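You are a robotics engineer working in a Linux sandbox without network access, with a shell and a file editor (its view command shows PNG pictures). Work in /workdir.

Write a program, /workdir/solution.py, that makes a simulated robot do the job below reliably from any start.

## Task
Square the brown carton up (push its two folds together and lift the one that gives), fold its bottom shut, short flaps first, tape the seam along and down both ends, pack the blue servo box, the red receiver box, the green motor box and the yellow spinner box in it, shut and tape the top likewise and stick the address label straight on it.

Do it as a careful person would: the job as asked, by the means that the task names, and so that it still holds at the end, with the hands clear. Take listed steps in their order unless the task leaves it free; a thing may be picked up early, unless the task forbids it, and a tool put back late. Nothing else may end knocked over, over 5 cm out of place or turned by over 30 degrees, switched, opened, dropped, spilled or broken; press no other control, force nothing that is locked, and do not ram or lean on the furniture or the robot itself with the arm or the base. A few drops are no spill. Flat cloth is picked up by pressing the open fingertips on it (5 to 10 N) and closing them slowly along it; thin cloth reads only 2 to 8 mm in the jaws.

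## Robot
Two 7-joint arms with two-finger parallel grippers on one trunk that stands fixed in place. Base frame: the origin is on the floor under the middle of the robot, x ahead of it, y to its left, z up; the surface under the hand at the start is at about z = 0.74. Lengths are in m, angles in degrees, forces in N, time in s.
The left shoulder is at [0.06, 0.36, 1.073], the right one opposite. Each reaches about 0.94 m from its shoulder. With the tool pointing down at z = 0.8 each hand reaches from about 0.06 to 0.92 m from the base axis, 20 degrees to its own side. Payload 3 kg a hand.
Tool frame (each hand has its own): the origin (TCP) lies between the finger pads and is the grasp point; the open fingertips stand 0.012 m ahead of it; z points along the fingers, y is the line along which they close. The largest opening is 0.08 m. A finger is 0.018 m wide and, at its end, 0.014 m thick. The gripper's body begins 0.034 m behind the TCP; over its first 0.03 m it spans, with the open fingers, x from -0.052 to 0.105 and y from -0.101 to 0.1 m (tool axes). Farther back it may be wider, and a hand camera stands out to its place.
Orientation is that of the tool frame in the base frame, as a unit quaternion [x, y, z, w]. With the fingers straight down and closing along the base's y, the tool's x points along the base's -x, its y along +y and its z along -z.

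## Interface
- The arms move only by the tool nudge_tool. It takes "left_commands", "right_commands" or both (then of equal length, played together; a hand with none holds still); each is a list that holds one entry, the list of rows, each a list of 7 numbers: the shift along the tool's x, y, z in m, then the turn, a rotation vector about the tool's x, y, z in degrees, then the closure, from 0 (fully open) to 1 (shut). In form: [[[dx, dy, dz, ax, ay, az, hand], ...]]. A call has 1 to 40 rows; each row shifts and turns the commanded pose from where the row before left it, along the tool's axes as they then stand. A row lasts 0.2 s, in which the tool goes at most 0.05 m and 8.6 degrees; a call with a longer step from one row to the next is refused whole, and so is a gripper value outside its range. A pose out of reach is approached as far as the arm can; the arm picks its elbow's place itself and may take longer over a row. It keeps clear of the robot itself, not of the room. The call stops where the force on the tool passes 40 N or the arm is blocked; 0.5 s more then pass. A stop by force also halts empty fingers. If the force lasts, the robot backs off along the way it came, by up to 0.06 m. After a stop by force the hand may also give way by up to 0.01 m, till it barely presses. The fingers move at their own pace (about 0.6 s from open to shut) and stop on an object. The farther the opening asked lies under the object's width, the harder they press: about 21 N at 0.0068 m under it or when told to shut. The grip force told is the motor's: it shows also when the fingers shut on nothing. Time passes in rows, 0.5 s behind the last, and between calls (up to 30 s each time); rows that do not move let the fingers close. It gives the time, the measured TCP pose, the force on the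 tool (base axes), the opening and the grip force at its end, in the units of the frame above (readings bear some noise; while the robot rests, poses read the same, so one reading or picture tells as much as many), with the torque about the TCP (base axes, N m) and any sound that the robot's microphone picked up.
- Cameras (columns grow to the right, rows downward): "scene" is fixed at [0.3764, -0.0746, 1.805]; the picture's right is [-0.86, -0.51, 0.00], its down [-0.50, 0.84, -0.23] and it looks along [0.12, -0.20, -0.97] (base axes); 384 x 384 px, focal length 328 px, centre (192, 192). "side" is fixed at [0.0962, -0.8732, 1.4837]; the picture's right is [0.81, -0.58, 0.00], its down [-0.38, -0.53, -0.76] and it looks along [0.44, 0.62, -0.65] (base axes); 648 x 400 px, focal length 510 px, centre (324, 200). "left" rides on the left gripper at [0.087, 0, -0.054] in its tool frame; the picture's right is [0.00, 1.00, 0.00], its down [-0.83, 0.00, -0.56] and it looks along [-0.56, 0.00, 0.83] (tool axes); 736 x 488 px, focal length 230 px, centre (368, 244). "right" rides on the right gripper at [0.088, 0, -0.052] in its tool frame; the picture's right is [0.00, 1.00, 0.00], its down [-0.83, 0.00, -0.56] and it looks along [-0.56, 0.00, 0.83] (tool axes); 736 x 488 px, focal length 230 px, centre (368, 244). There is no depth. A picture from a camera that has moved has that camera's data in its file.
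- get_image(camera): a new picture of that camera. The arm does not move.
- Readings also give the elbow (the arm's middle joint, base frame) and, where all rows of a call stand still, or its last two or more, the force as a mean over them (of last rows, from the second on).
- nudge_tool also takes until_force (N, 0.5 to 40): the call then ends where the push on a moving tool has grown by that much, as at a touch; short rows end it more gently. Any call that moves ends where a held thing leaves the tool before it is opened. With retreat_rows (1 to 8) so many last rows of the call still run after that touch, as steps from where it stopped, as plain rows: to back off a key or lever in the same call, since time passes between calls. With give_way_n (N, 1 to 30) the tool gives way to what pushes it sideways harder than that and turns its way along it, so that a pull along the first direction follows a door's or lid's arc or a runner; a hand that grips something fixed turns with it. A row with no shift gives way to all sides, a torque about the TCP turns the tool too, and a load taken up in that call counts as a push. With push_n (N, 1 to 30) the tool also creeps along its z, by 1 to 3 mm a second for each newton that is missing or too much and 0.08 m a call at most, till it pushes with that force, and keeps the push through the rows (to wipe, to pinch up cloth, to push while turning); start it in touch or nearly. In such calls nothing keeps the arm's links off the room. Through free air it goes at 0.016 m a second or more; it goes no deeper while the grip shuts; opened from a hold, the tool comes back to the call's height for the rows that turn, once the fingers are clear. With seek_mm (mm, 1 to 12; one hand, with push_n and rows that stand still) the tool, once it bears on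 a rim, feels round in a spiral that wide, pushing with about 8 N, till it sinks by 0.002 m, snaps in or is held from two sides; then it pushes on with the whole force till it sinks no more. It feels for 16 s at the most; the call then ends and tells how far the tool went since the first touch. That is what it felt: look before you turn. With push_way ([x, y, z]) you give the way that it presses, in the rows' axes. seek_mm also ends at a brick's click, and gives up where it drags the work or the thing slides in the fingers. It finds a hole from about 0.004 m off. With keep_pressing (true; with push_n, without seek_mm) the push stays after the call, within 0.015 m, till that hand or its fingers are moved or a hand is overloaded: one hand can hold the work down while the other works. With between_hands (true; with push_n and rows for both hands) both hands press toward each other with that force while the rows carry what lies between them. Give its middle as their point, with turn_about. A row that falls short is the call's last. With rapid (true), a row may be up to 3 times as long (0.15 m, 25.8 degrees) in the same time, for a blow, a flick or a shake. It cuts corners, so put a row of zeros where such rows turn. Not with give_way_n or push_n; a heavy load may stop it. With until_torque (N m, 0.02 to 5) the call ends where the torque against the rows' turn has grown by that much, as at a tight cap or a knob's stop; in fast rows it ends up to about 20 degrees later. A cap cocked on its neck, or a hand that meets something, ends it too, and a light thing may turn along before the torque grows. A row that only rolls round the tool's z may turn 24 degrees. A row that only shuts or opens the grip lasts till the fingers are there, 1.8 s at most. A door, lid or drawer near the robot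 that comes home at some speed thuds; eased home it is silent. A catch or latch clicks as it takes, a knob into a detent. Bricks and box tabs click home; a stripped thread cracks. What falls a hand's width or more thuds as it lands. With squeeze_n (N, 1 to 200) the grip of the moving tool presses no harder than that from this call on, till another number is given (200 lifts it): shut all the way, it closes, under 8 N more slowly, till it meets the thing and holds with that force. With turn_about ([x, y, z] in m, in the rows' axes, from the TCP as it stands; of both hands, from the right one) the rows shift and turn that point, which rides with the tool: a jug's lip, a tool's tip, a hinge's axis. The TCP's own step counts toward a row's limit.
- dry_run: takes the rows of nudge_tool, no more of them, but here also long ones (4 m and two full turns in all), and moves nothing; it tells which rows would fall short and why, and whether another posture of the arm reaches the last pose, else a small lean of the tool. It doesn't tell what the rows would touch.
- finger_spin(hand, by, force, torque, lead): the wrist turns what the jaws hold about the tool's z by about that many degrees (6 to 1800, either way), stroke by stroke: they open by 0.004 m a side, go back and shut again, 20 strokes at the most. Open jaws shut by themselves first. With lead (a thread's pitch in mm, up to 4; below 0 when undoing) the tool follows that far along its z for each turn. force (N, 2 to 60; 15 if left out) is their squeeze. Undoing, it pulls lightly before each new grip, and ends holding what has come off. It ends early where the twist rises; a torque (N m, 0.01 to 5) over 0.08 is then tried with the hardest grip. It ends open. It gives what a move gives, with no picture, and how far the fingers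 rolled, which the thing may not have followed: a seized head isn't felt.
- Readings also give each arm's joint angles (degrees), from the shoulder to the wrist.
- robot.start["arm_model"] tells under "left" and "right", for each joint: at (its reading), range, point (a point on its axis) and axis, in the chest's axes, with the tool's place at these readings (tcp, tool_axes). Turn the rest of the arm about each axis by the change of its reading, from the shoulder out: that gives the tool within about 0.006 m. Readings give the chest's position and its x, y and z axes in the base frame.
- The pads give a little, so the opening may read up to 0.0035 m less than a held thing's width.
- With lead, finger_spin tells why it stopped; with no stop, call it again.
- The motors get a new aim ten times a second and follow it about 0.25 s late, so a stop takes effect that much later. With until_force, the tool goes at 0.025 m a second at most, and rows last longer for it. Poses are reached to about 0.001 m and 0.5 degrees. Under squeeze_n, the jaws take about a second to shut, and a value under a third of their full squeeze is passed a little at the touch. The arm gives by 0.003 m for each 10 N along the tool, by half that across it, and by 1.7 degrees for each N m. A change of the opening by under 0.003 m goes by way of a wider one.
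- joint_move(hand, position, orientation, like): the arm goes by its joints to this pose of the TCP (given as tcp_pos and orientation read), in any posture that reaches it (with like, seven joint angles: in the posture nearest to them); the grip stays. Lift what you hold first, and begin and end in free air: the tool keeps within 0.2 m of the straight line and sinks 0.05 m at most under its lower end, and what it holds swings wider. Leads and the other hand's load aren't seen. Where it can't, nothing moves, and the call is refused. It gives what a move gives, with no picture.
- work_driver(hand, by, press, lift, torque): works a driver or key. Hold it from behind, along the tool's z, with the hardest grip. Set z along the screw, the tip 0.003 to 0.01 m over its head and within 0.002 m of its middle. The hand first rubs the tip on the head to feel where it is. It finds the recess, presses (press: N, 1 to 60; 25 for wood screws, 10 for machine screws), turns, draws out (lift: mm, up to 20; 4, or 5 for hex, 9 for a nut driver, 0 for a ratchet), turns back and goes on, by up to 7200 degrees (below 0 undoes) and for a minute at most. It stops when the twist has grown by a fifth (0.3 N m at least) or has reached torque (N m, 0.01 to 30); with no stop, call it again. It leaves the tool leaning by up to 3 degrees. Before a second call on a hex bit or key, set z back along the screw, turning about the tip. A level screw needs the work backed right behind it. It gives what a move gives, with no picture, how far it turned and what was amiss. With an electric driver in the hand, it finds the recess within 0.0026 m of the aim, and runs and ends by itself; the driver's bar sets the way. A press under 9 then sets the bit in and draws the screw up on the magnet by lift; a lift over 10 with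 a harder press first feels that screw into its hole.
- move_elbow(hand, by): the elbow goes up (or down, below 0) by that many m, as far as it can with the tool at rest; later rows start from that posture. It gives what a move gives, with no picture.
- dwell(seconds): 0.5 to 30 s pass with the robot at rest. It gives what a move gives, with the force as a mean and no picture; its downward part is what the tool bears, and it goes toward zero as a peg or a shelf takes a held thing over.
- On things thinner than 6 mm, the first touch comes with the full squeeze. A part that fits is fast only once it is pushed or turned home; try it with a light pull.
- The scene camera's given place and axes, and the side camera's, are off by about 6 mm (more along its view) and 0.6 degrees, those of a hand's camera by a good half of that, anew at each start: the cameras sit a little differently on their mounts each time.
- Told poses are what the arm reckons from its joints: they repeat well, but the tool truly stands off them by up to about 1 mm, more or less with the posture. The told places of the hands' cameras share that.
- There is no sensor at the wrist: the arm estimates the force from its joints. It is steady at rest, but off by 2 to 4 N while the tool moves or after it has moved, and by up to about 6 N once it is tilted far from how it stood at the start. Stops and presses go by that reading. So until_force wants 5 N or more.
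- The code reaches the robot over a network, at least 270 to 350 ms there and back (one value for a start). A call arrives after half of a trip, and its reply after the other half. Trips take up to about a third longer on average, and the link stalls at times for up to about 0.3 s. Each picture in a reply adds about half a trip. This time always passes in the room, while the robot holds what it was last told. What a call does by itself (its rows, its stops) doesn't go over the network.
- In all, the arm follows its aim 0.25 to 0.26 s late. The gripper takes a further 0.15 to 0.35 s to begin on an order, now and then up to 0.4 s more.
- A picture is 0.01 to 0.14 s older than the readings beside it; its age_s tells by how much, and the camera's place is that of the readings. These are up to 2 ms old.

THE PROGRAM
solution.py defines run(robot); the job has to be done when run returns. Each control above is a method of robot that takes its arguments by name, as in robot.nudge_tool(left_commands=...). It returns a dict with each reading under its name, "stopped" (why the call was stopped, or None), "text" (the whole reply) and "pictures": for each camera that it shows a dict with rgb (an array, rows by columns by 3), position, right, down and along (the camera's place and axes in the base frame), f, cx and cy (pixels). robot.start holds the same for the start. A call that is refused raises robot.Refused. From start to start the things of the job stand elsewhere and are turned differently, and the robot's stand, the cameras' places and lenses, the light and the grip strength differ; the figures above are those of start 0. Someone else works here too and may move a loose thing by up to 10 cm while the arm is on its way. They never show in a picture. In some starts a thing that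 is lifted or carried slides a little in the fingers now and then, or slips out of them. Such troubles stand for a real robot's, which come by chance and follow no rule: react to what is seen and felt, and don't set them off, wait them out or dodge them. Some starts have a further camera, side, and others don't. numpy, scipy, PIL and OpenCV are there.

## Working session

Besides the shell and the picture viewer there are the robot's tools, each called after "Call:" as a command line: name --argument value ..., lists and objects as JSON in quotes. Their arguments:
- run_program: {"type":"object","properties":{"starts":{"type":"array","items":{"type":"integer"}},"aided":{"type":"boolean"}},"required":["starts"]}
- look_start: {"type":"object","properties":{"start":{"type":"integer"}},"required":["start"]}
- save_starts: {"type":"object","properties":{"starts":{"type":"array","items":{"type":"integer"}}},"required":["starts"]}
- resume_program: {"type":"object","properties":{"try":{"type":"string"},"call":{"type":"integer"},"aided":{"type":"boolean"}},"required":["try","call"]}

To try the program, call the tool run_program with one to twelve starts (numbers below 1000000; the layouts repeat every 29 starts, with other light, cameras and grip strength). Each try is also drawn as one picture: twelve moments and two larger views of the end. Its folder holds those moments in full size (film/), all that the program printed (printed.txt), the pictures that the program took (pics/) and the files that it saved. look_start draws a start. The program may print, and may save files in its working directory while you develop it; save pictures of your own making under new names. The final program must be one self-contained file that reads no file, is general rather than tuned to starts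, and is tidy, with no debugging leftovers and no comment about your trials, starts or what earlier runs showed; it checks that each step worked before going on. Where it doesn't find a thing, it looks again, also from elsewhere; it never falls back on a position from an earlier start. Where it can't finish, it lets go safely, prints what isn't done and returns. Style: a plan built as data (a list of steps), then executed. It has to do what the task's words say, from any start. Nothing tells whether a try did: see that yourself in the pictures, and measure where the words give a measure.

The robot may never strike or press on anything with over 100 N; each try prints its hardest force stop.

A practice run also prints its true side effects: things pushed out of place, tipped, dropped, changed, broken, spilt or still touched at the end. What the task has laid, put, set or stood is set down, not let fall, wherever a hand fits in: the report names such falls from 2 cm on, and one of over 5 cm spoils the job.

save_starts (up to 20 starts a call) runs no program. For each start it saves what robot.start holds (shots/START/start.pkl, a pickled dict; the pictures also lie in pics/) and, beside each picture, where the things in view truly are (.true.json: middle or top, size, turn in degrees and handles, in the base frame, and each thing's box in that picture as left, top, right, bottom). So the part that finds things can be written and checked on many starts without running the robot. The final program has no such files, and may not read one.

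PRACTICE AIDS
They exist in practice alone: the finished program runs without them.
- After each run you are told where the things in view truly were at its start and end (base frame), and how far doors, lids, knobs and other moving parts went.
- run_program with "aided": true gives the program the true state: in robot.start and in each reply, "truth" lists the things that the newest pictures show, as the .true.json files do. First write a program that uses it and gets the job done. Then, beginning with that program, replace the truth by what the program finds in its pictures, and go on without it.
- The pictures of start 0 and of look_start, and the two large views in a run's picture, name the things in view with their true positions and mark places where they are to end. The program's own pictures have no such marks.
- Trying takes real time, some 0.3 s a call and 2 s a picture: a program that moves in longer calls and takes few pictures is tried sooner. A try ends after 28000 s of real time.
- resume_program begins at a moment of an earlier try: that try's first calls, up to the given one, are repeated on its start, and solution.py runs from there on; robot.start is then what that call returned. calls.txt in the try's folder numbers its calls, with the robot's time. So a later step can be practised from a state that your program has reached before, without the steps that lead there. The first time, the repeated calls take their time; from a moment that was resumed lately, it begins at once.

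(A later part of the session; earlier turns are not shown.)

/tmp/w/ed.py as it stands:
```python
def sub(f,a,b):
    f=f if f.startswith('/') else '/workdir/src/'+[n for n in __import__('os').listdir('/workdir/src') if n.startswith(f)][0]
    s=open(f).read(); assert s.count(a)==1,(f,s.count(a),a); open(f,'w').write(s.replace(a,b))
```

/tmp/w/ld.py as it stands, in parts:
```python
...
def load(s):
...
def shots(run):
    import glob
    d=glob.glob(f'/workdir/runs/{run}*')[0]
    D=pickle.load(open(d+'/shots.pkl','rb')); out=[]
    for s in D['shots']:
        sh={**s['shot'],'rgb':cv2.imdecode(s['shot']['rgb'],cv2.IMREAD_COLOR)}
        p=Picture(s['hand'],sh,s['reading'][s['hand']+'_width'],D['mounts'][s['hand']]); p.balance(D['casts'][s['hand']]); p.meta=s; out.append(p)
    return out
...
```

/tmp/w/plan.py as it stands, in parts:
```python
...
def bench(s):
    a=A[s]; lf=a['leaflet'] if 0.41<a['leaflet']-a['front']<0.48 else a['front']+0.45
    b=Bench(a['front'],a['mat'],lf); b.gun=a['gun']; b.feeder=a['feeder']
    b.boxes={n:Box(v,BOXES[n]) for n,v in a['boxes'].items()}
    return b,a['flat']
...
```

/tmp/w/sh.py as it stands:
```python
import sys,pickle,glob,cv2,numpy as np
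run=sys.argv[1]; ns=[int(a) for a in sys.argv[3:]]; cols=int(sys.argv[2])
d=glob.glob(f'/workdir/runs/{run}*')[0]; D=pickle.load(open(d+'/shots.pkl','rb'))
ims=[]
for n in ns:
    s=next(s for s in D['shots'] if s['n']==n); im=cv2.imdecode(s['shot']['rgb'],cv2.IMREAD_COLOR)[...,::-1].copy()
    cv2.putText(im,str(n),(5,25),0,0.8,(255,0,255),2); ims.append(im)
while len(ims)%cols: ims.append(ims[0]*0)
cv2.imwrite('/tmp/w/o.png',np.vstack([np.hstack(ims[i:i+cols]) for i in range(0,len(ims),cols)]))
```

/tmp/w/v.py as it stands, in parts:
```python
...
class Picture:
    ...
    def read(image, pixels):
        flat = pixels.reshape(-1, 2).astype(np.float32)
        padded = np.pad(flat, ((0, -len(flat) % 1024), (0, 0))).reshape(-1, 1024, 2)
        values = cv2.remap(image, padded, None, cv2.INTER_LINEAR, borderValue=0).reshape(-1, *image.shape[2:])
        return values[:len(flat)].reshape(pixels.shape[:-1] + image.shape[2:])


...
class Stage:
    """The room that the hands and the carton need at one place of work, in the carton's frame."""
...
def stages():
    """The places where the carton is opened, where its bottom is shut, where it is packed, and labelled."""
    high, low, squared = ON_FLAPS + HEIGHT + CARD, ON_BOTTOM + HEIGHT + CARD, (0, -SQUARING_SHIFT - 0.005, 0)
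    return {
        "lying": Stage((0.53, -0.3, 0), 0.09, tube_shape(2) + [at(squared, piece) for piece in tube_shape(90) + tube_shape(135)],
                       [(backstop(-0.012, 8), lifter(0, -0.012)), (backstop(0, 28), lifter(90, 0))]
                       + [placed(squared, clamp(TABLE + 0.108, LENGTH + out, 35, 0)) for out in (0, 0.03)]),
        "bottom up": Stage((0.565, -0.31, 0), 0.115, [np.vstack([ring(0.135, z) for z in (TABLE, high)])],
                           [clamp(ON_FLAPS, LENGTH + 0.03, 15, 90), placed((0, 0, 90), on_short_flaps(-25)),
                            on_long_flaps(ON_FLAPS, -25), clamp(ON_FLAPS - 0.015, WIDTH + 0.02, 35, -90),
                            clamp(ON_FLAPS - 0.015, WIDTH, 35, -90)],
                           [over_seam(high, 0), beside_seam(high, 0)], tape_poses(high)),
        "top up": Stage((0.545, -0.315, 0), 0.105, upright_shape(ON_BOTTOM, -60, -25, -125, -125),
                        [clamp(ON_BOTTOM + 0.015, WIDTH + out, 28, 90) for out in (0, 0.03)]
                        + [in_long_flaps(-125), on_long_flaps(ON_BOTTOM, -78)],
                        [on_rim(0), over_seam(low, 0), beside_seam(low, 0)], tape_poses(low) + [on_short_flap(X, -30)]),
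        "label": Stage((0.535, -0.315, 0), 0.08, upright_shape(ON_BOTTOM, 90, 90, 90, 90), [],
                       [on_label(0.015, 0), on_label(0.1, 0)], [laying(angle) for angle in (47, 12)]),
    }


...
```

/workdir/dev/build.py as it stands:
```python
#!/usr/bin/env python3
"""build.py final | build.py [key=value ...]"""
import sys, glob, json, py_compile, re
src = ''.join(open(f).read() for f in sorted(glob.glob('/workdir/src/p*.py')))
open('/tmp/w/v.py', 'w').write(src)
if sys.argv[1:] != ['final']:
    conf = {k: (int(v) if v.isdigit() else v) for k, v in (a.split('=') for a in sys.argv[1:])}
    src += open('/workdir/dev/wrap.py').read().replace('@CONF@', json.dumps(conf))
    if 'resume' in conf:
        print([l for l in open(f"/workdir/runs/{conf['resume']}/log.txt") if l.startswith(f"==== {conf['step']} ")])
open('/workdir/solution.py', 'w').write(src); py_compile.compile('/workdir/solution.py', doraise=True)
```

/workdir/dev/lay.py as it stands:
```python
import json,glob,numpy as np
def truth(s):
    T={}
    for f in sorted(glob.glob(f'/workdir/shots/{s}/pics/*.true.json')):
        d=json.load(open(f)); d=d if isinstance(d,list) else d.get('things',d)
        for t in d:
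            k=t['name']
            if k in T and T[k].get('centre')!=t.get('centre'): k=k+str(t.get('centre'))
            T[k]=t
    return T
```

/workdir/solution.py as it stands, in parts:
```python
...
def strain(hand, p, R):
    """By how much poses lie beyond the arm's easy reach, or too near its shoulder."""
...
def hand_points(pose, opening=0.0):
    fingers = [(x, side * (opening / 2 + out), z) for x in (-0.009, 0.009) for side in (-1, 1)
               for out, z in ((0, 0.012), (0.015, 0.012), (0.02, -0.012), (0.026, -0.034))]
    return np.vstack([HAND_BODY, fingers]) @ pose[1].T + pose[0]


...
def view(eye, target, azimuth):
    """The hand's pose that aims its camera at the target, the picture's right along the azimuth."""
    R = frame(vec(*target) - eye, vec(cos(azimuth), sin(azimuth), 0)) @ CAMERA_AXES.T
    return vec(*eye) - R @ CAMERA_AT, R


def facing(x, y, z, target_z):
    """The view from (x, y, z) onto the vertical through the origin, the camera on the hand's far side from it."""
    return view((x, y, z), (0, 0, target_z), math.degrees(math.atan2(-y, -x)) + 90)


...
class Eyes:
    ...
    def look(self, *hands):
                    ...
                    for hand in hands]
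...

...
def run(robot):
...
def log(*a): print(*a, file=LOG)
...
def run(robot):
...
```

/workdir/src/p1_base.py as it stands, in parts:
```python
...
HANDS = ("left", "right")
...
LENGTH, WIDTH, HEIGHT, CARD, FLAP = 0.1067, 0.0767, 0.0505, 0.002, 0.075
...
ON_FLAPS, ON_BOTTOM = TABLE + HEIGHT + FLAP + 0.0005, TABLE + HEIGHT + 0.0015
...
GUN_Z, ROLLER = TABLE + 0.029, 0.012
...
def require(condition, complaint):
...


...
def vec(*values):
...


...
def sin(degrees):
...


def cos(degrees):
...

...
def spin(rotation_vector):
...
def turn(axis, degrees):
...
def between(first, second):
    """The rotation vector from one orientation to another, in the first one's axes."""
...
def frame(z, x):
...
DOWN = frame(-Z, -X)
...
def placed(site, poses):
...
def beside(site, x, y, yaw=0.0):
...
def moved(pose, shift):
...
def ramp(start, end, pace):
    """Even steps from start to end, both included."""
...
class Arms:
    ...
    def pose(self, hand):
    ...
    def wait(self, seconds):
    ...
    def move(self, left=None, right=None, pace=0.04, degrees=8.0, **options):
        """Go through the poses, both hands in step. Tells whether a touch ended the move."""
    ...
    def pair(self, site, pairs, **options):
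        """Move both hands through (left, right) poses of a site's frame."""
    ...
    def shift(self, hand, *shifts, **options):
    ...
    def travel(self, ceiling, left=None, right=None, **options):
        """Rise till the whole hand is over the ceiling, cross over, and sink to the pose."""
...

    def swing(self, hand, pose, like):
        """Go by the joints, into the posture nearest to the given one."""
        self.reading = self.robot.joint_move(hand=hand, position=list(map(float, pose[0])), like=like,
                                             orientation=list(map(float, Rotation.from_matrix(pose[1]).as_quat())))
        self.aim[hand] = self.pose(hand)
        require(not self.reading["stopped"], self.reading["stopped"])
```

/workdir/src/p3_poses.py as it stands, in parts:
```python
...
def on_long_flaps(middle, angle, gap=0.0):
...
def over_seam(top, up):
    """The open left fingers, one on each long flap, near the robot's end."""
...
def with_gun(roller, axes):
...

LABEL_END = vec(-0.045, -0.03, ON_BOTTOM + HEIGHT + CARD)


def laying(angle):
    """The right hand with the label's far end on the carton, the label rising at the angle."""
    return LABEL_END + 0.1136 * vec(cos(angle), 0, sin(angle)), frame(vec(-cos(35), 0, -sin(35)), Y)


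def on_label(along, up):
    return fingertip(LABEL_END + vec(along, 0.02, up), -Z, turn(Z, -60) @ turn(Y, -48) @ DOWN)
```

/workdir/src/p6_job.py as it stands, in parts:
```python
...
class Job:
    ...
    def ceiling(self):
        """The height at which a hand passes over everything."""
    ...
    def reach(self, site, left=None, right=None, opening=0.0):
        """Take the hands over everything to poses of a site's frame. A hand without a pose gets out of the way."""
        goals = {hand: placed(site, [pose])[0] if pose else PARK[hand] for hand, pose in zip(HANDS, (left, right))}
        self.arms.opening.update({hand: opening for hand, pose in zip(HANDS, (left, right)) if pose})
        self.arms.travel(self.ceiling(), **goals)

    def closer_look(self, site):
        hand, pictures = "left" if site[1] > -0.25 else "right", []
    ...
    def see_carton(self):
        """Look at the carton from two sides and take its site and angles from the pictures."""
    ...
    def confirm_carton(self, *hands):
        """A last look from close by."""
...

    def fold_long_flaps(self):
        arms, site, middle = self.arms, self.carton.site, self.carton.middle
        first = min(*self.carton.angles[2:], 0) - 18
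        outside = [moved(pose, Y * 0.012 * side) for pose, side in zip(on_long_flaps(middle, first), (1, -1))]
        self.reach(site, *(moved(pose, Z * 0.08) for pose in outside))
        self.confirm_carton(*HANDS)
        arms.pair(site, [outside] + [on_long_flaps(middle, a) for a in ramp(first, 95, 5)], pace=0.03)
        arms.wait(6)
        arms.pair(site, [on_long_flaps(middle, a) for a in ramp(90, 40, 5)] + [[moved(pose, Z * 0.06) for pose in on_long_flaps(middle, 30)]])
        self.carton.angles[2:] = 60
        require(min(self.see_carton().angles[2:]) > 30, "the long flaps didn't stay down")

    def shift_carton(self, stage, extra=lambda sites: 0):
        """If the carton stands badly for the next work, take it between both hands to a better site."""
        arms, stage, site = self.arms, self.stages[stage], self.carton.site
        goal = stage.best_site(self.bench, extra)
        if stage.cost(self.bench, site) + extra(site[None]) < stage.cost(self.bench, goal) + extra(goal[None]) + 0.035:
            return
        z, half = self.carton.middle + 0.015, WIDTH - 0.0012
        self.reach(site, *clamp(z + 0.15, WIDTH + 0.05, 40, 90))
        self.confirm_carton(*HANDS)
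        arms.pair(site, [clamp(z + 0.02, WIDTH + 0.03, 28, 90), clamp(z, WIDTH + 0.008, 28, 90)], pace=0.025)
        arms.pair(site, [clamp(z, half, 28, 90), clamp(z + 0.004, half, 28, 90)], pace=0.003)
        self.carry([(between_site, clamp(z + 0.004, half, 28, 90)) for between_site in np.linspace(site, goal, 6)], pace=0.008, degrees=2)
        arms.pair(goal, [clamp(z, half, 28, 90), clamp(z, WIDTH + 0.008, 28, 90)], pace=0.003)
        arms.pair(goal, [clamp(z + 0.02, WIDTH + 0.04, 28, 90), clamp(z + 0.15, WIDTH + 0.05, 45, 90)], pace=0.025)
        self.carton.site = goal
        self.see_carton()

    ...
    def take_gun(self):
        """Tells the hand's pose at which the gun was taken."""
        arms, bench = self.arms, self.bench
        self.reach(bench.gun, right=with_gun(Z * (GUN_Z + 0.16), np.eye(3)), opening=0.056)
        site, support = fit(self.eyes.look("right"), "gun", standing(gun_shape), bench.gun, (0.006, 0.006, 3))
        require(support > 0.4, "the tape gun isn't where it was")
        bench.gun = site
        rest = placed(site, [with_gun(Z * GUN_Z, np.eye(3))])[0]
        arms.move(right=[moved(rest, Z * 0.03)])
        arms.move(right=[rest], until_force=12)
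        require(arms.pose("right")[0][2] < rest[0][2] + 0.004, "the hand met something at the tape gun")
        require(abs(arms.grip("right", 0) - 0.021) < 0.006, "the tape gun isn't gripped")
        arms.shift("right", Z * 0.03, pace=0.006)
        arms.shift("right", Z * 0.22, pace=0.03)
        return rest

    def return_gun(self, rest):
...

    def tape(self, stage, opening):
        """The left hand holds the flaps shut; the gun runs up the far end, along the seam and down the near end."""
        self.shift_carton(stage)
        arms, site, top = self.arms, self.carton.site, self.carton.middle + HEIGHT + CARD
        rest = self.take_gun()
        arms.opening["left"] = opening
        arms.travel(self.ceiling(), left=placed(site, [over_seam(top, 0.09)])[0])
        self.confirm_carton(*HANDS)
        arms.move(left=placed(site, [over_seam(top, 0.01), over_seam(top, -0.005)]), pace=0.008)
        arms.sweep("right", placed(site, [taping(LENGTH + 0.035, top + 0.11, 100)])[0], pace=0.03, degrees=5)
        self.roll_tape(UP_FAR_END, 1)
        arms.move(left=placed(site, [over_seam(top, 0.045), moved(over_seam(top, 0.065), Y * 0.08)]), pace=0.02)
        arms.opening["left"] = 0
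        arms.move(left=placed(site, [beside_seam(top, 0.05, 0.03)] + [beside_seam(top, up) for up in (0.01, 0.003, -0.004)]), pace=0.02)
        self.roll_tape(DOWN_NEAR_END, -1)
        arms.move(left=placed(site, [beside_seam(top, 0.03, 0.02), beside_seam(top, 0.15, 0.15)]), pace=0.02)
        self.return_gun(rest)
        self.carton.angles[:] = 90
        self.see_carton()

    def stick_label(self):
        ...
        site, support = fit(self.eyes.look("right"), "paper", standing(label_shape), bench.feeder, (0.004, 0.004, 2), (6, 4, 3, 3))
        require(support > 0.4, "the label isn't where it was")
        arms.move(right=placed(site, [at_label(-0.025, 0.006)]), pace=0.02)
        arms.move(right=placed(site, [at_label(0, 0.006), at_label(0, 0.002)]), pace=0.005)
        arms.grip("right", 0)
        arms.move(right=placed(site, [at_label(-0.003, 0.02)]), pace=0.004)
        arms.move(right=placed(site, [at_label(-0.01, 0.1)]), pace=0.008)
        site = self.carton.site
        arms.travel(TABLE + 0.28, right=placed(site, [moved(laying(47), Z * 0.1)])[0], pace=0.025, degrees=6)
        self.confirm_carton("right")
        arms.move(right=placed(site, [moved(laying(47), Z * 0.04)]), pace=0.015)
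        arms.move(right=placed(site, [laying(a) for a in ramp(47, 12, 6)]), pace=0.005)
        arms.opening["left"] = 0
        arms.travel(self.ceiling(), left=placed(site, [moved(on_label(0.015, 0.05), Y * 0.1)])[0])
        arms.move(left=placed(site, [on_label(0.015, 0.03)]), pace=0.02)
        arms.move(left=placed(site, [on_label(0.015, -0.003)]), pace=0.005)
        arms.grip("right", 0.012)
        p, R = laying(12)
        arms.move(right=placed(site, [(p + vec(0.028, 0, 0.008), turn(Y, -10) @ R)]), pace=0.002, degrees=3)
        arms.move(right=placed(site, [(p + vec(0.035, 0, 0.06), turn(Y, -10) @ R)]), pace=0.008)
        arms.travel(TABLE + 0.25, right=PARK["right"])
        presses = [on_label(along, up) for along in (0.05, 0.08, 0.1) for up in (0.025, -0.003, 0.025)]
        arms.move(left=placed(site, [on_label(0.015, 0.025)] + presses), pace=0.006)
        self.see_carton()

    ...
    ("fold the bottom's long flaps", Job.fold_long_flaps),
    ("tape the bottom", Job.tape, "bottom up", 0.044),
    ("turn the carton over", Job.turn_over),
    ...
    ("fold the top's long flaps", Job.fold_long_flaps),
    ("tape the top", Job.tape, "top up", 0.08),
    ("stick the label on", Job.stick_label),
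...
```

```bash
cd /tmp/w; cat > e.py <<'EOF'
from ed import sub
s=open('/workdir/src/p1_base.py').read()
a=s.index('    def swing(self, hand, pose, like):')
s=s[:a]+'''    def settle(self):
        """With empty hands at rest: draw the sum of all the rows toward the measured poses."""
        for hand in HANDS:
            (p, R), (measured, axes) = self.aim[hand], self.pose(hand)
            self.aim[hand] = (p + measured) / 2, R @ spin(between(R, axes) / 2)
'''
open('/workdir/src/p1_base.py','w').write(s)
sub('p6','''        self.arms.travel(self.ceiling(), **goals)
''','''        self.arms.travel(self.ceiling(), **goals)
        self.arms.settle()
''')
s=open('/workdir/src/p6_job.py').read()
a=s.index('    def fold_long_flaps(self):'); b=s.index('    def shift_carton(')
s=s[:a]+'''    def shut_long_flaps(self, x=0.0):
        """Press one long flap down with each hand, so far beyond the carton's middle. Gives the site of that place."""
        site, middle, first = beside(self.carton.site, x, 0), self.carton.middle, min(*self.carton.angles[2:], 45) - 18
        outside = [moved(pose, Y * 0.012 * side) for pose, side in zip(on_long_flaps(middle, first), (1, -1))]
        self.reach(site, *(moved(pose, Z * 0.08) for pose in outside))
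        self.confirm_carton(*HANDS)
        self.arms.pair(site, [outside] + [on_long_flaps(middle, a) for a in ramp(first, 95, 5)], pace=0.03)
        return site

    def fold_long_flaps(self):
        site, middle = self.shut_long_flaps(), self.carton.middle
        self.arms.wait(6)
        way = [on_long_flaps(middle, a) for a in ramp(90, 30, 5)]
        self.arms.pair(site, way + [[moved(pose, Z * 0.06) for pose in way[-1]]])
        self.carton.angles[2:] = 45
        require(min(self.see_carton().angles[2:]) > 25, "the long flaps didn't stay down")

'''+s[b:]
open('/workdir/src/p6_job.py','w').write(s)
sub('p6','def tape(self, stage, opening):','def tape(self, stage):')
sub('p6','''        rest = self.take_gun()
        arms.opening["left"] = opening
        arms.travel(self.ceiling(), left=placed(site, [over_seam(top, 0.09)])[0])
        self.confirm_carton(*HANDS)
        arms.move(left=placed(site, [over_seam(top, 0.01), over_seam(top, -0.005)]), pace=0.008)
''','''        self.shut_long_flaps(0.065)
        arms.shift("left", Z * 0.009)
        arms.opening["left"] = 0.024
        arms.move(left=placed(site, [over_seam(top, 0.005), over_seam(top, -0.005)]), pace=0.012)
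        self.carton.angles[:] = 90
        rest = self.take_gun()
''')
sub('p6','''        self.return_gun(rest)
        self.carton.angles[:] = 90
''','''        self.return_gun(rest)
''')
sub('p6','''        self.reach(bench.gun, right=with_gun(Z * (GUN_Z + 0.16), np.eye(3)), opening=0.056)
''','''        arms.shift("right", Z * 0.03)
        arms.opening["right"] = 0.056
        arms.travel(self.ceiling(), right=placed(bench.gun, [with_gun(Z * (GUN_Z + 0.16), np.eye(3))])[0])
''')
sub('p6','Job.tape, "bottom up", 0.044)','Job.tape, "bottom up")')
sub('p6','Job.tape, "top up", 0.08)','Job.tape, "top up")')
sub('p3','''LABEL_END = vec(-0.045, -0.03, ON_BOTTOM + HEIGHT + CARD)''','''LABEL_END = vec(0.052, 0.025, ON_BOTTOM + HEIGHT + CARD)''')
sub('p3','''    return LABEL_END + 0.1136 * vec(cos(angle), 0, sin(angle)), frame(vec(-cos(35), 0, -sin(35)), Y)''',
'''    return LABEL_END + 0.1136 * vec(-cos(angle), 0, sin(angle)), frame(vec(cos(pitch), 0, -sin(pitch)), -Y)''')
sub('p3','def laying(angle):','def laying(angle, pitch=40):')
sub('p3','''vec(along, 0.02, up), -Z, turn(Z, -60) @ turn(Y, -48) @ DOWN)''','''vec(-along, 0.015, up), -Z, turn(Z, -100) @ turn(Y, -45) @ DOWN)''')
s=open('/workdir/src/p6_job.py').read()
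s=s.replace('laying(47)','laying(51)').replace('ramp(47, 12, 6)','ramp(51, 13, 6)')
open('/workdir/src/p6_job.py','w').write(s)
sub('p6','''        p, R = laying(12)
        arms.move(right=placed(site, [(p + vec(0.028, 0, 0.008), turn(Y, -10) @ R)]), pace=0.002, degrees=3)
        arms.move(right=placed(site, [(p + vec(0.035, 0, 0.06), turn(Y, -10) @ R)]), pace=0.008)
''','''        arms.move(right=placed(site, [moved(laying(13, 50), vec(-0.028, 0, 0.008))]), pace=0.002, degrees=3)
        arms.move(right=placed(site, [moved(laying(13, 50), vec(-0.035, 0, 0.06))]), pace=0.008)
''')
sub('p4','''"label": Stage((0.535, -0.315, 0), 0.08,''','''"label": Stage((0.56, -0.31, 0), 0.08,''')
sub('p4','for angle in (47, 12)]','for angle in (51, 13)]')
EOF
python3 e.py; cd /workdir; dev/build.py override=1 attempts=1 resume=053_start10 step=18
```

```text
['==== 18 tape the top after call 245 cpu 8\n']
```

Call:
resume_program --try "053_start10" --call 245 --aided true

```text
start 10: the program ran to its end; ended at 861 s after 63 calls; force stops 0; side effects: none; picture: runs/054_start10/film.png
truly, at the start (base frame, m): brown carton middle [0.538, -0.269, 0.742], turned -90.0 degrees; blue servo box middle [0.733, -0.023, 0.754], turned -156.0 degrees; brown carton inside top [0.494, -0.269, 0.818], turned -90.0 degrees; red receiver box middle [0.469, -0.076, 0.752], turned -161.0 degrees; green motor box middle [0.393, -0.022, 0.76], turned -1.0 degrees; yellow spinner box middle [0.595, -0.012, 0.758], turned 171.0 degrees; address label middle [0.743, -0.144, 0.815], turned -90.0 degrees; brown carton back bottom flap middle [0.449, -0.419, 0.751], turned to 0.0 degrees (shut 90.0, open 0.0); brown carton back wall middle [0.538, -0.419, 0.751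], turned to 178.0 degrees (shut 90.0, open 0.0); brown carton back top flap middle [0.627, -0.419, 0.751], turned to 0.0 degrees (shut 90.0, open 0.0); grey sock middle [0.705, 0.126, 0.771], its own corners (two of the hem, then the upper outer ends) [[0.659, 0.146, 0.743], [0.695, 0.106, 0.754], [0.713, 0.134, 0.741], [0.73, 0.181, 0.742]], the middle of its top edge [0.713, 0.139, 0.83], 22% lying open; red tape gun middle [0.582, -0.66, 0.769], turned 10.0 degrees; grey sock middle [0.561, 0.13, 0.769], its own corners (two of the hem, then the upper outer ends) [[0.535, 0.095, 0.745], [0.59, 0.147, 0.749], [0.548, 0.166, 0.75], [0.593, 0.171, 0.75]], the middle of its top edge [0.559, 0.091, 0.775], 21% lying open; brown carton front bottom flap middle [0.449, -0.269, 0.742], turned to 0.0 degrees (shut 90.0, open 0.0); brown carton left bottom flap middle [0.453, -0.239, 0.748], turned to 0.0 degrees (shut 90.0, open 0.0); brown carton left wall middle [0.538, -0.239, 0.748], turned to 2.0 degrees (shut 90.0, open 0.0)
truly, at the end (base frame, m): brown carton middle [0.541, -0.232, 0.792], turned 0.0 degrees; blue servo box middle [0.543, -0.275, 0.757], turned 0.0 degrees; brown carton inside top [0.541, -0.309, 0.748], turned 0.0 degrees; red receiver box middle [0.543, -0.349, 0.756], turned -179.0 degrees; green motor box middle [0.544, -0.278, 0.791], turned 180.0 degrees; yellow spinner box middle [0.543, -0.338, 0.786], turned -179.0 degrees; address label middle [0.534, -0.282, 0.845], turned -90.0 degrees; red tape gun middle [0.581, -0.659, 0.769], turned 10.0 degrees; brown carton back top flap middle [0.546, -0.347, 0.843], turned to 89.9 degrees (shut 90.0, open 0.0); yellow polishing cloth middle [0.383, 0.151, 0.763], its own corners [[0.462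, 0.175, 0.743], [0.442, 0.101, 0.75], [0.401, 0.096, 0.741], [0.357, 0.234, 0.742]], 22% lying open; brown carton back wall middle [0.546, -0.385, 0.793], turned to 92.2 degrees (shut 90.0, open 0.0); brown carton left top flap middle [0.475, -0.307, 0.839], turned to 89.9 degrees (shut 90.0, open 0.0); brown carton right top flap middle [0.612, -0.31, 0.839], turned to 89.9 degrees (shut 90.0, open 0.0); brown carton left wall middle [0.437, -0.308, 0.792], turned to 87.8 degrees (shut 90.0, open 0.0); red terry cloth middle [0.627, 0.304, 0.76], its own corners [[0.617, 0.329, 0.743], [0.731, 0.328, 0.743], [0.74, 0.3, 0.743], [0.544, 0.37, 0.743]], 26% lying open; brown carton front top flap middle [0.541, -0.27, 0.843], turned to 90.2 degrees (shut 90.0, open 0.0)
truly, parts that move: brown carton back bottom flap turns from 90 (shut) to 0 (open) degrees: 0 at the start, 0 to 90.3 on the way, 89.9 at the end; brown carton back wall turns from 90 (shut) to 0 (open) degrees: 178 at the start, 45 to 178 on the way, 92.2 at the end; brown carton back top flap turns from 90 (shut) to 0 (open) degrees: 0 at the start, -119.3 to 90.3 on the way, 89.9 at the end; brown carton front bottom flap turns from 90 (shut) to 0 (open) degrees: 0 at the start, -0.2 to 90.3 on the way, 89.9 at the end; brown carton left bottom flap turns from 90 (shut) to 0 (open) degrees: 0 at the start, 0 to 151.5 on the way, 89.7 at the end; brown carton left wall turns from 90 (shut) to 0 (open) degrees: 2 at the start, 2 to 135 on the way, 87.8 at the end; brown carton left top flap turns from 90 (shut) to 0 (open) degrees: 0 at the start, -76.5 to 147.3 on the way, 89.9 at the end; brown carton front top flap turns from 90 (shut) to 0 (open) degrees: 0.1 at the start, -123.4 to 90.3 on the way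, 90.2 at the end
END call 308
```

```bash
cd /workdir; dev/lg 054 18 20 | sed -E 's/(blu|gre|red|yel)\[[^]]*\] //g; s/the commanded pose.*got//' | cut -c1-170; grep "stick_label" runs/054_start10/log.txt | grep -o "R [^#]*" | grep -o "q[-0-9,]*" | tr '\n' ' '; cd /tmp/w; python3 - <<'EOF'
import pickle
print([(s['n'],s['hand']) for s in pickle.load(open('/workdir/runs/054_start10/shots.pkl','rb'))['shots']])
EOF
```

```text
==== 18 tape the top after call 245 cpu 1
[246] shut_long_flaps:1270 t667 |L 611,-230,984 F-2,-2,1 w0.0 |R 608,-391,989 F0,2,1 w0.0 ## add[743,-144,815 y-90 t0] C[543,-232,792 y-1 t90] Bb=90 Bt=40 Bw=92 Fb=90 Ft=
[249] shut_long_flaps:1272 t673 |L 610,-272,860 F-4,3,9 w0.0 |R 609,-348,859 F-1,-0,7 w0.0 ## Bt=90 Ft=90 Lb=90 Lt=90 Rt=90 
[250] tape:1398 t674 |L 610,-272,865 F-4,1,2 w0.0 ## Ft=82 
[251] tape:1400 t677 |L 482,-304,860 F-3,2,9 w24.1 ## Ft=90 
[252] take_gun:1363 t678 |R 608,-348,887 F1,0,-0 w0.0
[253] take_gun:1365 t683 |R 539,-684,938 F0,2,0 w55.7
   FIT gun 728,-684 10.4 q0.74 from 730,-684 10.2
[255] take_gun:1370 t686 |R 537,-685,808 F1,1,0 w55.7 ## gun[580,-660,769 y10 t0] 
[256] take_gun:1371 t688 |R 537,-684,778 F1,2,1 w55.7
[257] take_gun:1373 t690 |R 538,-684,778 F-1,1,0 w21.9 ## gun[581,-659,769 y10 t0] 
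[258] take_gun:1374 t691 |R 537,-686,807 F0,1,-5 w21.9 ## gun[580,-660,798 y10 t0] 
[259] take_gun:1375 t694 |R 537,-686,1028 F0,2,-5 w21.9 ## gun[579,-660,1018 y10 t0] 
[260] tape:1403 t702 |R 751,-322,1134 F1,0,-2 w21.9 ## gun[760,-313,1086 y175 t91] 
[261] tape:1404 t706 |R 765,-321,956 F1,0,-2 w21.9 ## gun[766,-311,907 y177 t91] 
[262] tape:1404 t707 |R 759,-321,954 F7,0,-0 w22.0 <heard: rip> ## C[542,-233,792 y-1 t90] gun[760,-311,905 y177 t91] 
[263] tape:1404 t710 |R 758,-321,1007 F5,1,-2 w22.2 <heard: snap, rip, rip> ## gun[759,-311,957 y177 t91] 
[264] tape:1404 t715 |R 716,-321,1035 F3,1,1 w21.9 <heard: rip> ## gun[725,-311,987 y175 t91] 
[265] tape:1404 t720 |R 600,-318,1046 F3,1,4 w21.9 <heard: rip, rip, rip> ## gun[621,-309,1001 y3 t90] 
[266] tape:1405 t722 |L 483,-224,923 F-2,0,-2 w23.9 ## gun[621,-309,1001 y4 t90] 
[267] tape:1407 t725 |L 546,-242,859 F-5,-2,10 w0.0 ## 
[268] tape:1408 t732 |R 371,-313,1034 F1,-1,7 w21.9 <heard: rip, rip, rip, rip> ## gun[410,-304,1003 y0 t91] 
[269] tape:1408 t737 |R 305,-312,990 F-3,1,-0 w22.0 <heard: rip> ## gun[351,-302,972 y0 t90] 
[270] tape:1408 t742 |R 263,-310,936 F-6,-1,-2 w22.0 ## C[544,-232,792 y0 t90] gun[313,-301,935 y-1 t90] 
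[271] tape:1408 t745 |R 263,-310,887 F-4,2,0 w22.0 <heard: rip, snap, rip> ## gun[313,-301,886 y-1 t90] 
[272] tape:1408 t751 |R 338,-312,963 F0,1,-2 w22.0 ## gun[380,-303,934 y0 t91] 
[273] tape:1408 t754 |R 294,-311,963 F2,1,-2 w22.0 ## gun[336,-302,934 y0 t90] 
[274] tape:1408 t756 |R 306,-312,1079 F0,0,-3 w21.9 <heard: snap> ## gun[343,-303,1046 y-1 t90] 
[275] tape:1409 t759 |L 548,-92,1008 F-4,-2,-3 w0.0 ## C[542,-230,792 y0 t90] lab[769,-144,777 y-90 t0] gun[343,-303,1045 y0 t90] 
[276] return_gun:1380 t762 |R 420,-550,1152 F0,1,-3 w21.9 ## gun[458,-541,1119 y0 t91] 
[277] return_gun:1381 t767 |R 537,-684,1029 F0,2,-4 w21.9 ## gun[580,-659,1018 y10 t1] 
[278] return_gun:1382 t769 |R 538,-684,799 F0,1,-4 w21.9 ## gun[581,-659,788 y10 t1] 
[279] return_gun:1383 t771 |R 537,-685,779 F-1,2,-0 w21.9 ## gun[580,-659,769 y11 t0] 
[280] return_gun:1384 t772 |R 537,-684,779 F0,1,-0 w55.9 ## gun[581,-659,769 y10 t0] 
[281] return_gun:1385 t775 |R 537,-685,929 F-0,1,-2 w55.9
[282] see_carton:1102 t781 |L 500,-198,979 F-3,-0,0 w80.0 |R 589,-420,982 F0,0,0 w80.0
   SEEK 544,-307 y0.4 a86,86,89,86 q0.72
   SEE err -0.6,-0.4 y0.4 angles 86,86,89,86 true 90,90,90,90 at 545,-307 y-0.0
   peak 11 sites 
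==== 19 stick the label on after call 284 cpu 2
[285] stick_label:1418 t789 |L 350,349,1100 F-0,-1,-0 w80.0 |R 661,-143,915 F-1,1,2 w31.7
   FIT paper 743,-144 0.2 q0.99 from 743,-144 -0.1
[287] stick_label:1421 t791 |R 667,-144,831 F-1,0,2 w31.7
[288] stick_label:1422 t794 |R 692,-144,827 F1,1,2 w31.7
[289] stick_label:1423 t795 |R 691,-144,834 F-4,-0,15 w3.6 ## add[745,-143,823 y-90 t0] lab[769,-143,777 y-90 t0] 
[290] stick_label:1424 t797 |R 688,-144,844 F2,4,-2 w0.2 ## add[740,-144,829 y-90 t1] 
[291] stick_label:1425 t800 |R 682,-144,925 F-1,1,0 w0.2 ## add[717,-144,879 y-90 t55] 
[292] stick_label:1427 t804 |R 523,-282,1034 F-1,-0,2 w0.2 ## add[561,-282,990 y-90 t52] 
[293] get_i confirm_carton:1113 ## add[562,-282,991 y-90 t51] 
[294] stick_label:1429 t806 |R 524,-282,974 F1,0,2 w0.2 ## add[562,-282,931 y-90 t52] 
[295] stick_label:1430 t813 |R 485,-282,871 F-1,-1,2 w0.2 ## add[538,-281,858 y-90 t1] C[541,-230,792 y0 t90] 
[296] stick_label:1432 t819 |L 582,-159,908 F-3,-2,-0 w0.0 ## add[538,-282,858 y-90 t1] C[541,-231,792 y0 t90] 
[297] stick_label:1433 t821 |L 583,-258,887 F-3,-1,-1 w0.0 ## add[538,-281,858 y-90 t1] 
[298] stick_label:1434 t824 |L 583,-258,860 F-6,-1,9 w0.0 ## add[538,-282,857 y-90 t0] 
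[299] stick_label:1435 t825 |R 485,-282,871 F0,1,1 w12.2 ## add[536,-282,855 y-90 t0] C[541,-232,792 y0 t90] 
[300] stick_label:1436 t829 |R 456,-283,879 F0,-0,2 w12.2 ## add[534,-282,845 y-90 t0] 
[301] stick_label:1437 t832 |R 449,-283,931 F-1,0,1 w12.2
[302] stick_label:1438 t837 |R 449,-620,1100 F-0,2,0 w12.2 ## 
[303] stick_label:1440 t843 |L 524,-258,883 F-4,-4,-1 w0.0 ## 
[304] stick_label:1440 t849 |L 498,-258,883 F-4,-4,-1 w0.0
[305] see_carton:1102 t854 |L 500,-196,984 F-1,-0,-1 w80.0 |R 588,-419,984 F-0,0,1 w80.0
   SEEK 543,-309 y0.2 a85,86,90,86 q0.73
   SEE err -0.7,-0.2 y0.2 angles 85,86,90,86 true 90,90,90,90 at 544,-308 y-0.0
   peak 16 sites 
==== 20 clear the hands after call 307 cpu 3
[308] clear_hands:1444 t861 |L 350,351,1100 F1,-1,1 w80.0 |R 449,-620,1100 F-0,1,-1 w80.0
   peak 2 sites 
q141,-39,-119,122,-115,37,15 q147,-50,-126,118,-128,41,21 q147,-56,-125,113,-128,42,16 q146,-55,-124,114,-129,43,17 q145,-53,-123,115,-126,42,15 q140,-44,-116,119,-114,40,9 q69,-42,-65,155,-113,34,1 q79,-40,-77,154,-127,35,14 q94,-42,-97,159,-149,45,30 q94,-42,-98,159,-149,45,30 q86,-38,-90,161,-133,36,20 q70,-38,-73,164,-120,32,10 q42,-40,-64,128,-37,76,-4 [(247, 'left'), (248, 'right'), (254, 'right'), (283, 'left'), (284, 'right'), (286, 'right'), (293, 'right'), (306, 'left'), (307, 'right')]
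```

View /workdir/runs/054_start10/film.png

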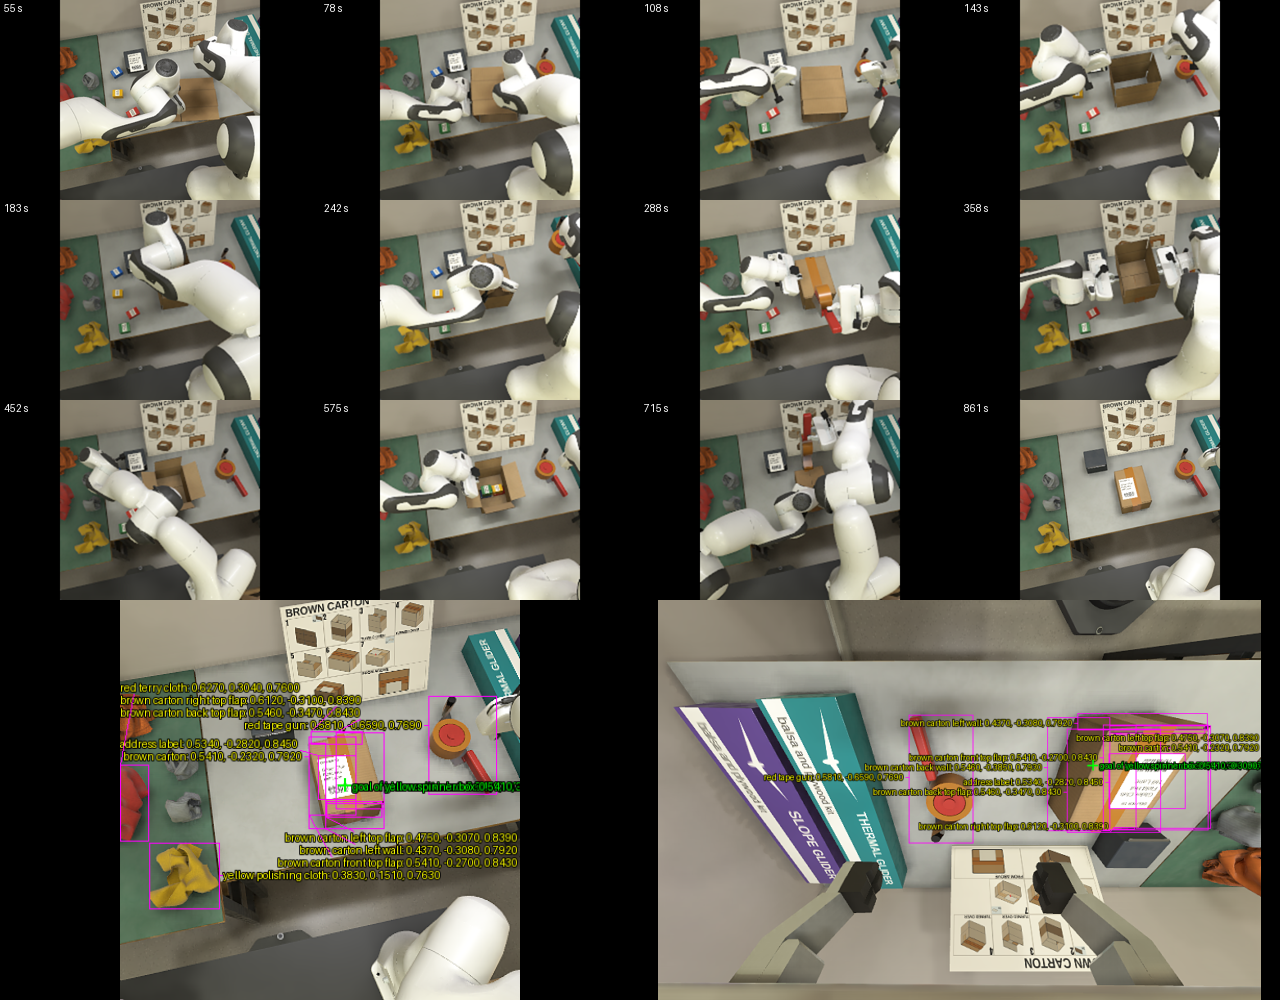

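```bash
cd /workdir; cat > dev/exp.py <<'EOF'
#!/usr/bin/env python3
"""exp.py TRY STEP file : dev build whose run() loads a state and calls experiment(job) of the file"""
import sys,subprocess
t,step,f=sys.argv[1:4]
subprocess.run(['/workdir/dev/build.py','attempts=1',f'resume={t}',f'step={step}'])
s=open('/workdir/solution.py').read()+'\n'+open(f).read()+f'\nPLAN[{step}:]=[("experiment",experiment)]\n'
open('/workdir/solution.py','w').write(s)
EOF
chmod +x dev/exp.py; cat > /tmp/w/x.py <<'EOF'
def experiment(job):
    site=job.carton.site
    for l,r in [(facing(-0.22,0.1,0.98,0.8),view((0.2,-0.08,1.0),(0.1,0,0.8),90+160+180)),
                (facing(-0.26,0.05,0.9,0.8),view((0.22,-0.02,0.93),(0.1,0,0.8),90+170+180))]:
        log([round(float(strain(h,*placed(site,[p])[0])),3) for h,p in zip(HANDS,(l,r))])
        job.reach(site,l,r,opening=0.08); job.eyes.look(*HANDS)
    job.reach((0,0,0),right=view((0.72,-0.47,1.0),(0.9,-0.47,0.86),90),opening=0.08); job.eyes.look('right')
EOF
dev/exp.py 054_start10 20 /tmp/w/x.py; cd /tmp/w; python3 - <<'EOF'
from ld import *
site=vec(0.544,-0.308,0)
for az in (70,250,90,270):
  for e in ((0.2,-0.08,1.0),(0.22,-0.02,0.93),(0.17,-0.1,1.0)):
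    p=placed(site,[view(e,(0.1,0,0.8),az)])[0]; print(az,e,strain('right',*p),p[0],p[1][:,2],hand_points(p)[:,0].max(),hand_points(p)[:,2].min())
EOF
```

```text
['==== 20 clear the hands after call 307 cpu 3\n']
70 (0.2, -0.08, 1.0) 0.11811596292788851 [ 0.739 -0.369  0.9  ] [-0.799  0.443 -0.406] 0.9787684766440496 0.8671508209959393
70 (0.22, -0.02, 0.93) 0.16257715557009844 [ 0.731 -0.328  0.834] [-0.946  0.234 -0.225] 0.9944370573235799 0.7894291506059503
70 (0.17, -0.1, 1.0) 0.08163115764062245 [ 0.722 -0.381  0.902] [-0.719  0.525 -0.456] 0.9463400418401915 0.8724348279998553
250 (0.2, -0.08, 1.0) -0.18312140621768758 [ 0.671 -0.344  0.944] [ 0.102  0.115 -0.988] 0.7714909630390003 0.9294331236641798
250 (0.22, -0.02, 0.93) -0.12407118913265791 [ 0.672 -0.307  0.891] [-0.17  -0.048 -0.984] 0.7954136347694578 0.8764201566167865
250 (0.17, -0.1, 1.0) -0.2286472442023088 [ 0.651 -0.356  0.94 ] [ 0.224  0.182 -0.957] 0.7387420808776528 0.9233286150873399
90 (0.2, -0.08, 1.0) 0.13017934918671747 [ 0.743 -0.357  0.903] [-0.85   0.279 -0.446] 0.9920465032028899 0.8728503130235935
90 (0.22, -0.02, 0.93) 0.17256945522058953 [ 0.733 -0.318  0.834] [-0.97   0.093 -0.224] 0.9979161704362951 0.7894413734408968
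90 (0.17, -0.1, 1.0) 0.09259064106583226 [ 0.726 -0.368  0.907] [-0.777  0.353 -0.521] 0.9619505018911456 0.870484926032588
270 (0.2, -0.08, 1.0) -0.19647548615343463 [ 0.667 -0.357  0.941] [ 0.153  0.279 -0.948] 0.7687464629478862 0.9240523507716929
270 (0.22, -0.02, 0.93) -0.13427729369445052 [ 0.67  -0.318  0.891] [-0.146  0.093 -0.985] 0.7933370616177027 0.876595548398415
270 (0.17, -0.1, 1.0) -0.24116293652769777 [ 0.646 -0.368  0.935] [ 0.282  0.353 -0.892] 0.7355693923886286 0.9162720846123825
```

```bash
cd /workdir; cat > /tmp/w/x.py <<'EOF'
def experiment(job):
    site=job.carton.site
    for x,y,z,t in [(-0.21,0.08,1.0,0.86),(-0.22,0.03,0.94,0.82)]:
        job.reach(site,facing(x,y,z,t),facing(-x,-y,z,t),opening=0.08); job.eyes.look(*HANDS)
    job.reach((0,0,0),right=view((0.68,-0.47,1.02),(0.9,-0.47,0.86),90),opening=0.08); job.eyes.look('right')
EOF
dev/exp.py 054_start10 20 /tmp/w/x.py
```

```text
['==== 20 clear the hands after call 307 cpu 3\n']
```

Call:
resume_program --try "054_start10" --call 307

```text
start 10: the program ran to its end; ended at 872 s after 8 calls; force stops 0; side effects: none; picture: runs/055_start10/film.png
truly, at the start (base frame, m): brown carton middle [0.538, -0.269, 0.742], turned -90.0 degrees; blue servo box middle [0.733, -0.023, 0.754], turned -156.0 degrees; brown carton inside top [0.494, -0.269, 0.818], turned -90.0 degrees; red receiver box middle [0.469, -0.076, 0.752], turned -161.0 degrees; green motor box middle [0.393, -0.022, 0.76], turned -1.0 degrees; yellow spinner box middle [0.595, -0.012, 0.758], turned 171.0 degrees; address label middle [0.743, -0.144, 0.815], turned -90.0 degrees; brown carton back bottom flap middle [0.449, -0.419, 0.751], turned to 0.0 degrees (shut 90.0, open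 0.0); brown carton back wall middle [0.538, -0.419, 0.751], turned to 178.0 degrees (shut 90.0, open 0.0); brown carton back top flap middle [0.627, -0.419, 0.751], turned to 0.0 degrees (shut 90.0, open 0.0); grey sock middle [0.705, 0.126, 0.771], its own corners (two of the hem, then the upper outer ends) [[0.659, 0.146, 0.743], [0.695, 0.106, 0.754], [0.713, 0.134, 0.741], [0.73, 0.181, 0.742]], the middle of its top edge [0.713, 0.139, 0.83], 22% lying open; red tape gun middle [0.582, -0.66, 0.769], turned 10.0 degrees; grey sock middle [0.561, 0.13, 0.769], its own corners (two of the hem, then the upper outer ends) [[0.535, 0.095, 0.745], [0.59, 0.147, 0.749], [0.548, 0.166, 0.75], [0.593, 0.171, 0.75]], the middle of its top edge [0.559, 0.091, 0.775], 21% lying open; brown carton front bottom flap middle [0.449, -0.269, 0.742], turned to 0.0 degrees (shut 90.0, open 0.0); brown carton left bottom flap middle [0.453, -0.239, 0.748], turned to 0.0 degrees (shut 90.0, open 0.0); brown carton left wall middle [0.538, -0.239, 0.748], turned to 2.0 degrees (shut 90.0, open 0.0)
truly, at the end (base frame, m): brown carton middle [0.541, -0.232, 0.792], turned 0.0 degrees; address label middle [0.534, -0.282, 0.845], turned -90.0 degrees; carton leaflet middle [0.907, -0.434, 0.873], turned -90.0 degrees; brown carton right top flap middle [0.612, -0.31, 0.839], turned to 89.9 degrees (shut 90.0, open 0.0); brown carton right wall middle [0.65, -0.309, 0.792], turned to 87.8 degrees (shut 90.0, open 0.0); brown carton back top flap middle [0.546, -0.347, 0.843], turned to 89.9 degrees (shut 90.0, open 0.0); brown carton back wall middle [0.546, -0.385, 0.793], turned to 92.2 degrees (shut 90.0, open 0.0); red tape gun middle [0.581, -0.659, 0.769], turned 10.0 degrees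; brown carton front top flap middle [0.541, -0.27, 0.843], turned to 90.2 degrees (shut 90.0, open 0.0); brown carton left top flap middle [0.475, -0.307, 0.839], turned to 89.9 degrees (shut 90.0, open 0.0); yellow polishing cloth middle [0.383, 0.151, 0.763], its own corners [[0.462, 0.175, 0.743], [0.442, 0.101, 0.75], [0.401, 0.096, 0.741], [0.357, 0.234, 0.742]], 22% lying open; label feeder middle [0.769, -0.143, 0.777], turned -90.0 degrees; brown carton left wall middle [0.437, -0.308, 0.792], turned to 87.8 degrees (shut 90.0, open 0.0); red terry cloth middle [0.627, 0.304, 0.76], its own corners [[0.617, 0.329, 0.743], [0.731, 0.328, 0.743], [0.74, 0.3, 0.743], [0.544, 0.37, 0.743]], 26% lying open
truly, parts that move: brown carton back bottom flap turns from 90 (shut) to 0 (open) degrees: 0 at the start, 0 to 0 on the way, 0 at the end; brown carton back wall turns from 90 (shut) to 0 (open) degrees: 178 at the start, 92.2 to 178 on the way, 92.2 at the end; brown carton back top flap turns from 90 (shut) to 0 (open) degrees: 0 at the start, 0 to 90.3 on the way, 89.9 at the end; brown carton front bottom flap turns from 90 (shut) to 0 (open) degrees: 0 at the start, 0 to 0 on the way, 0 at the end; brown carton left bottom flap turns from 90 (shut) to 0 (open) degrees: 0 at the start, 0 to 0 on the way, 0 at the end; brown carton left wall turns from 90 (shut) to 0 (open) degrees: 2 at the start, 2 to 87.8 on the way, 87.8 at the end; brown carton front top flap turns from 90 (shut) to 0 (open) degrees: 39.9 at the start, 39.9 to 90.3 on the way, 90.2 at the end; brown carton left top flap turns from 90 (shut) to 0 (open) degrees: 88.3 at the start, 88.3 to 90.1 on the way, 89.9 at the end
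END call 315
```

```bash
cd /tmp/w; python3 sh.py 055 2 309 310 312 313 315
```

```text
(no output)
```

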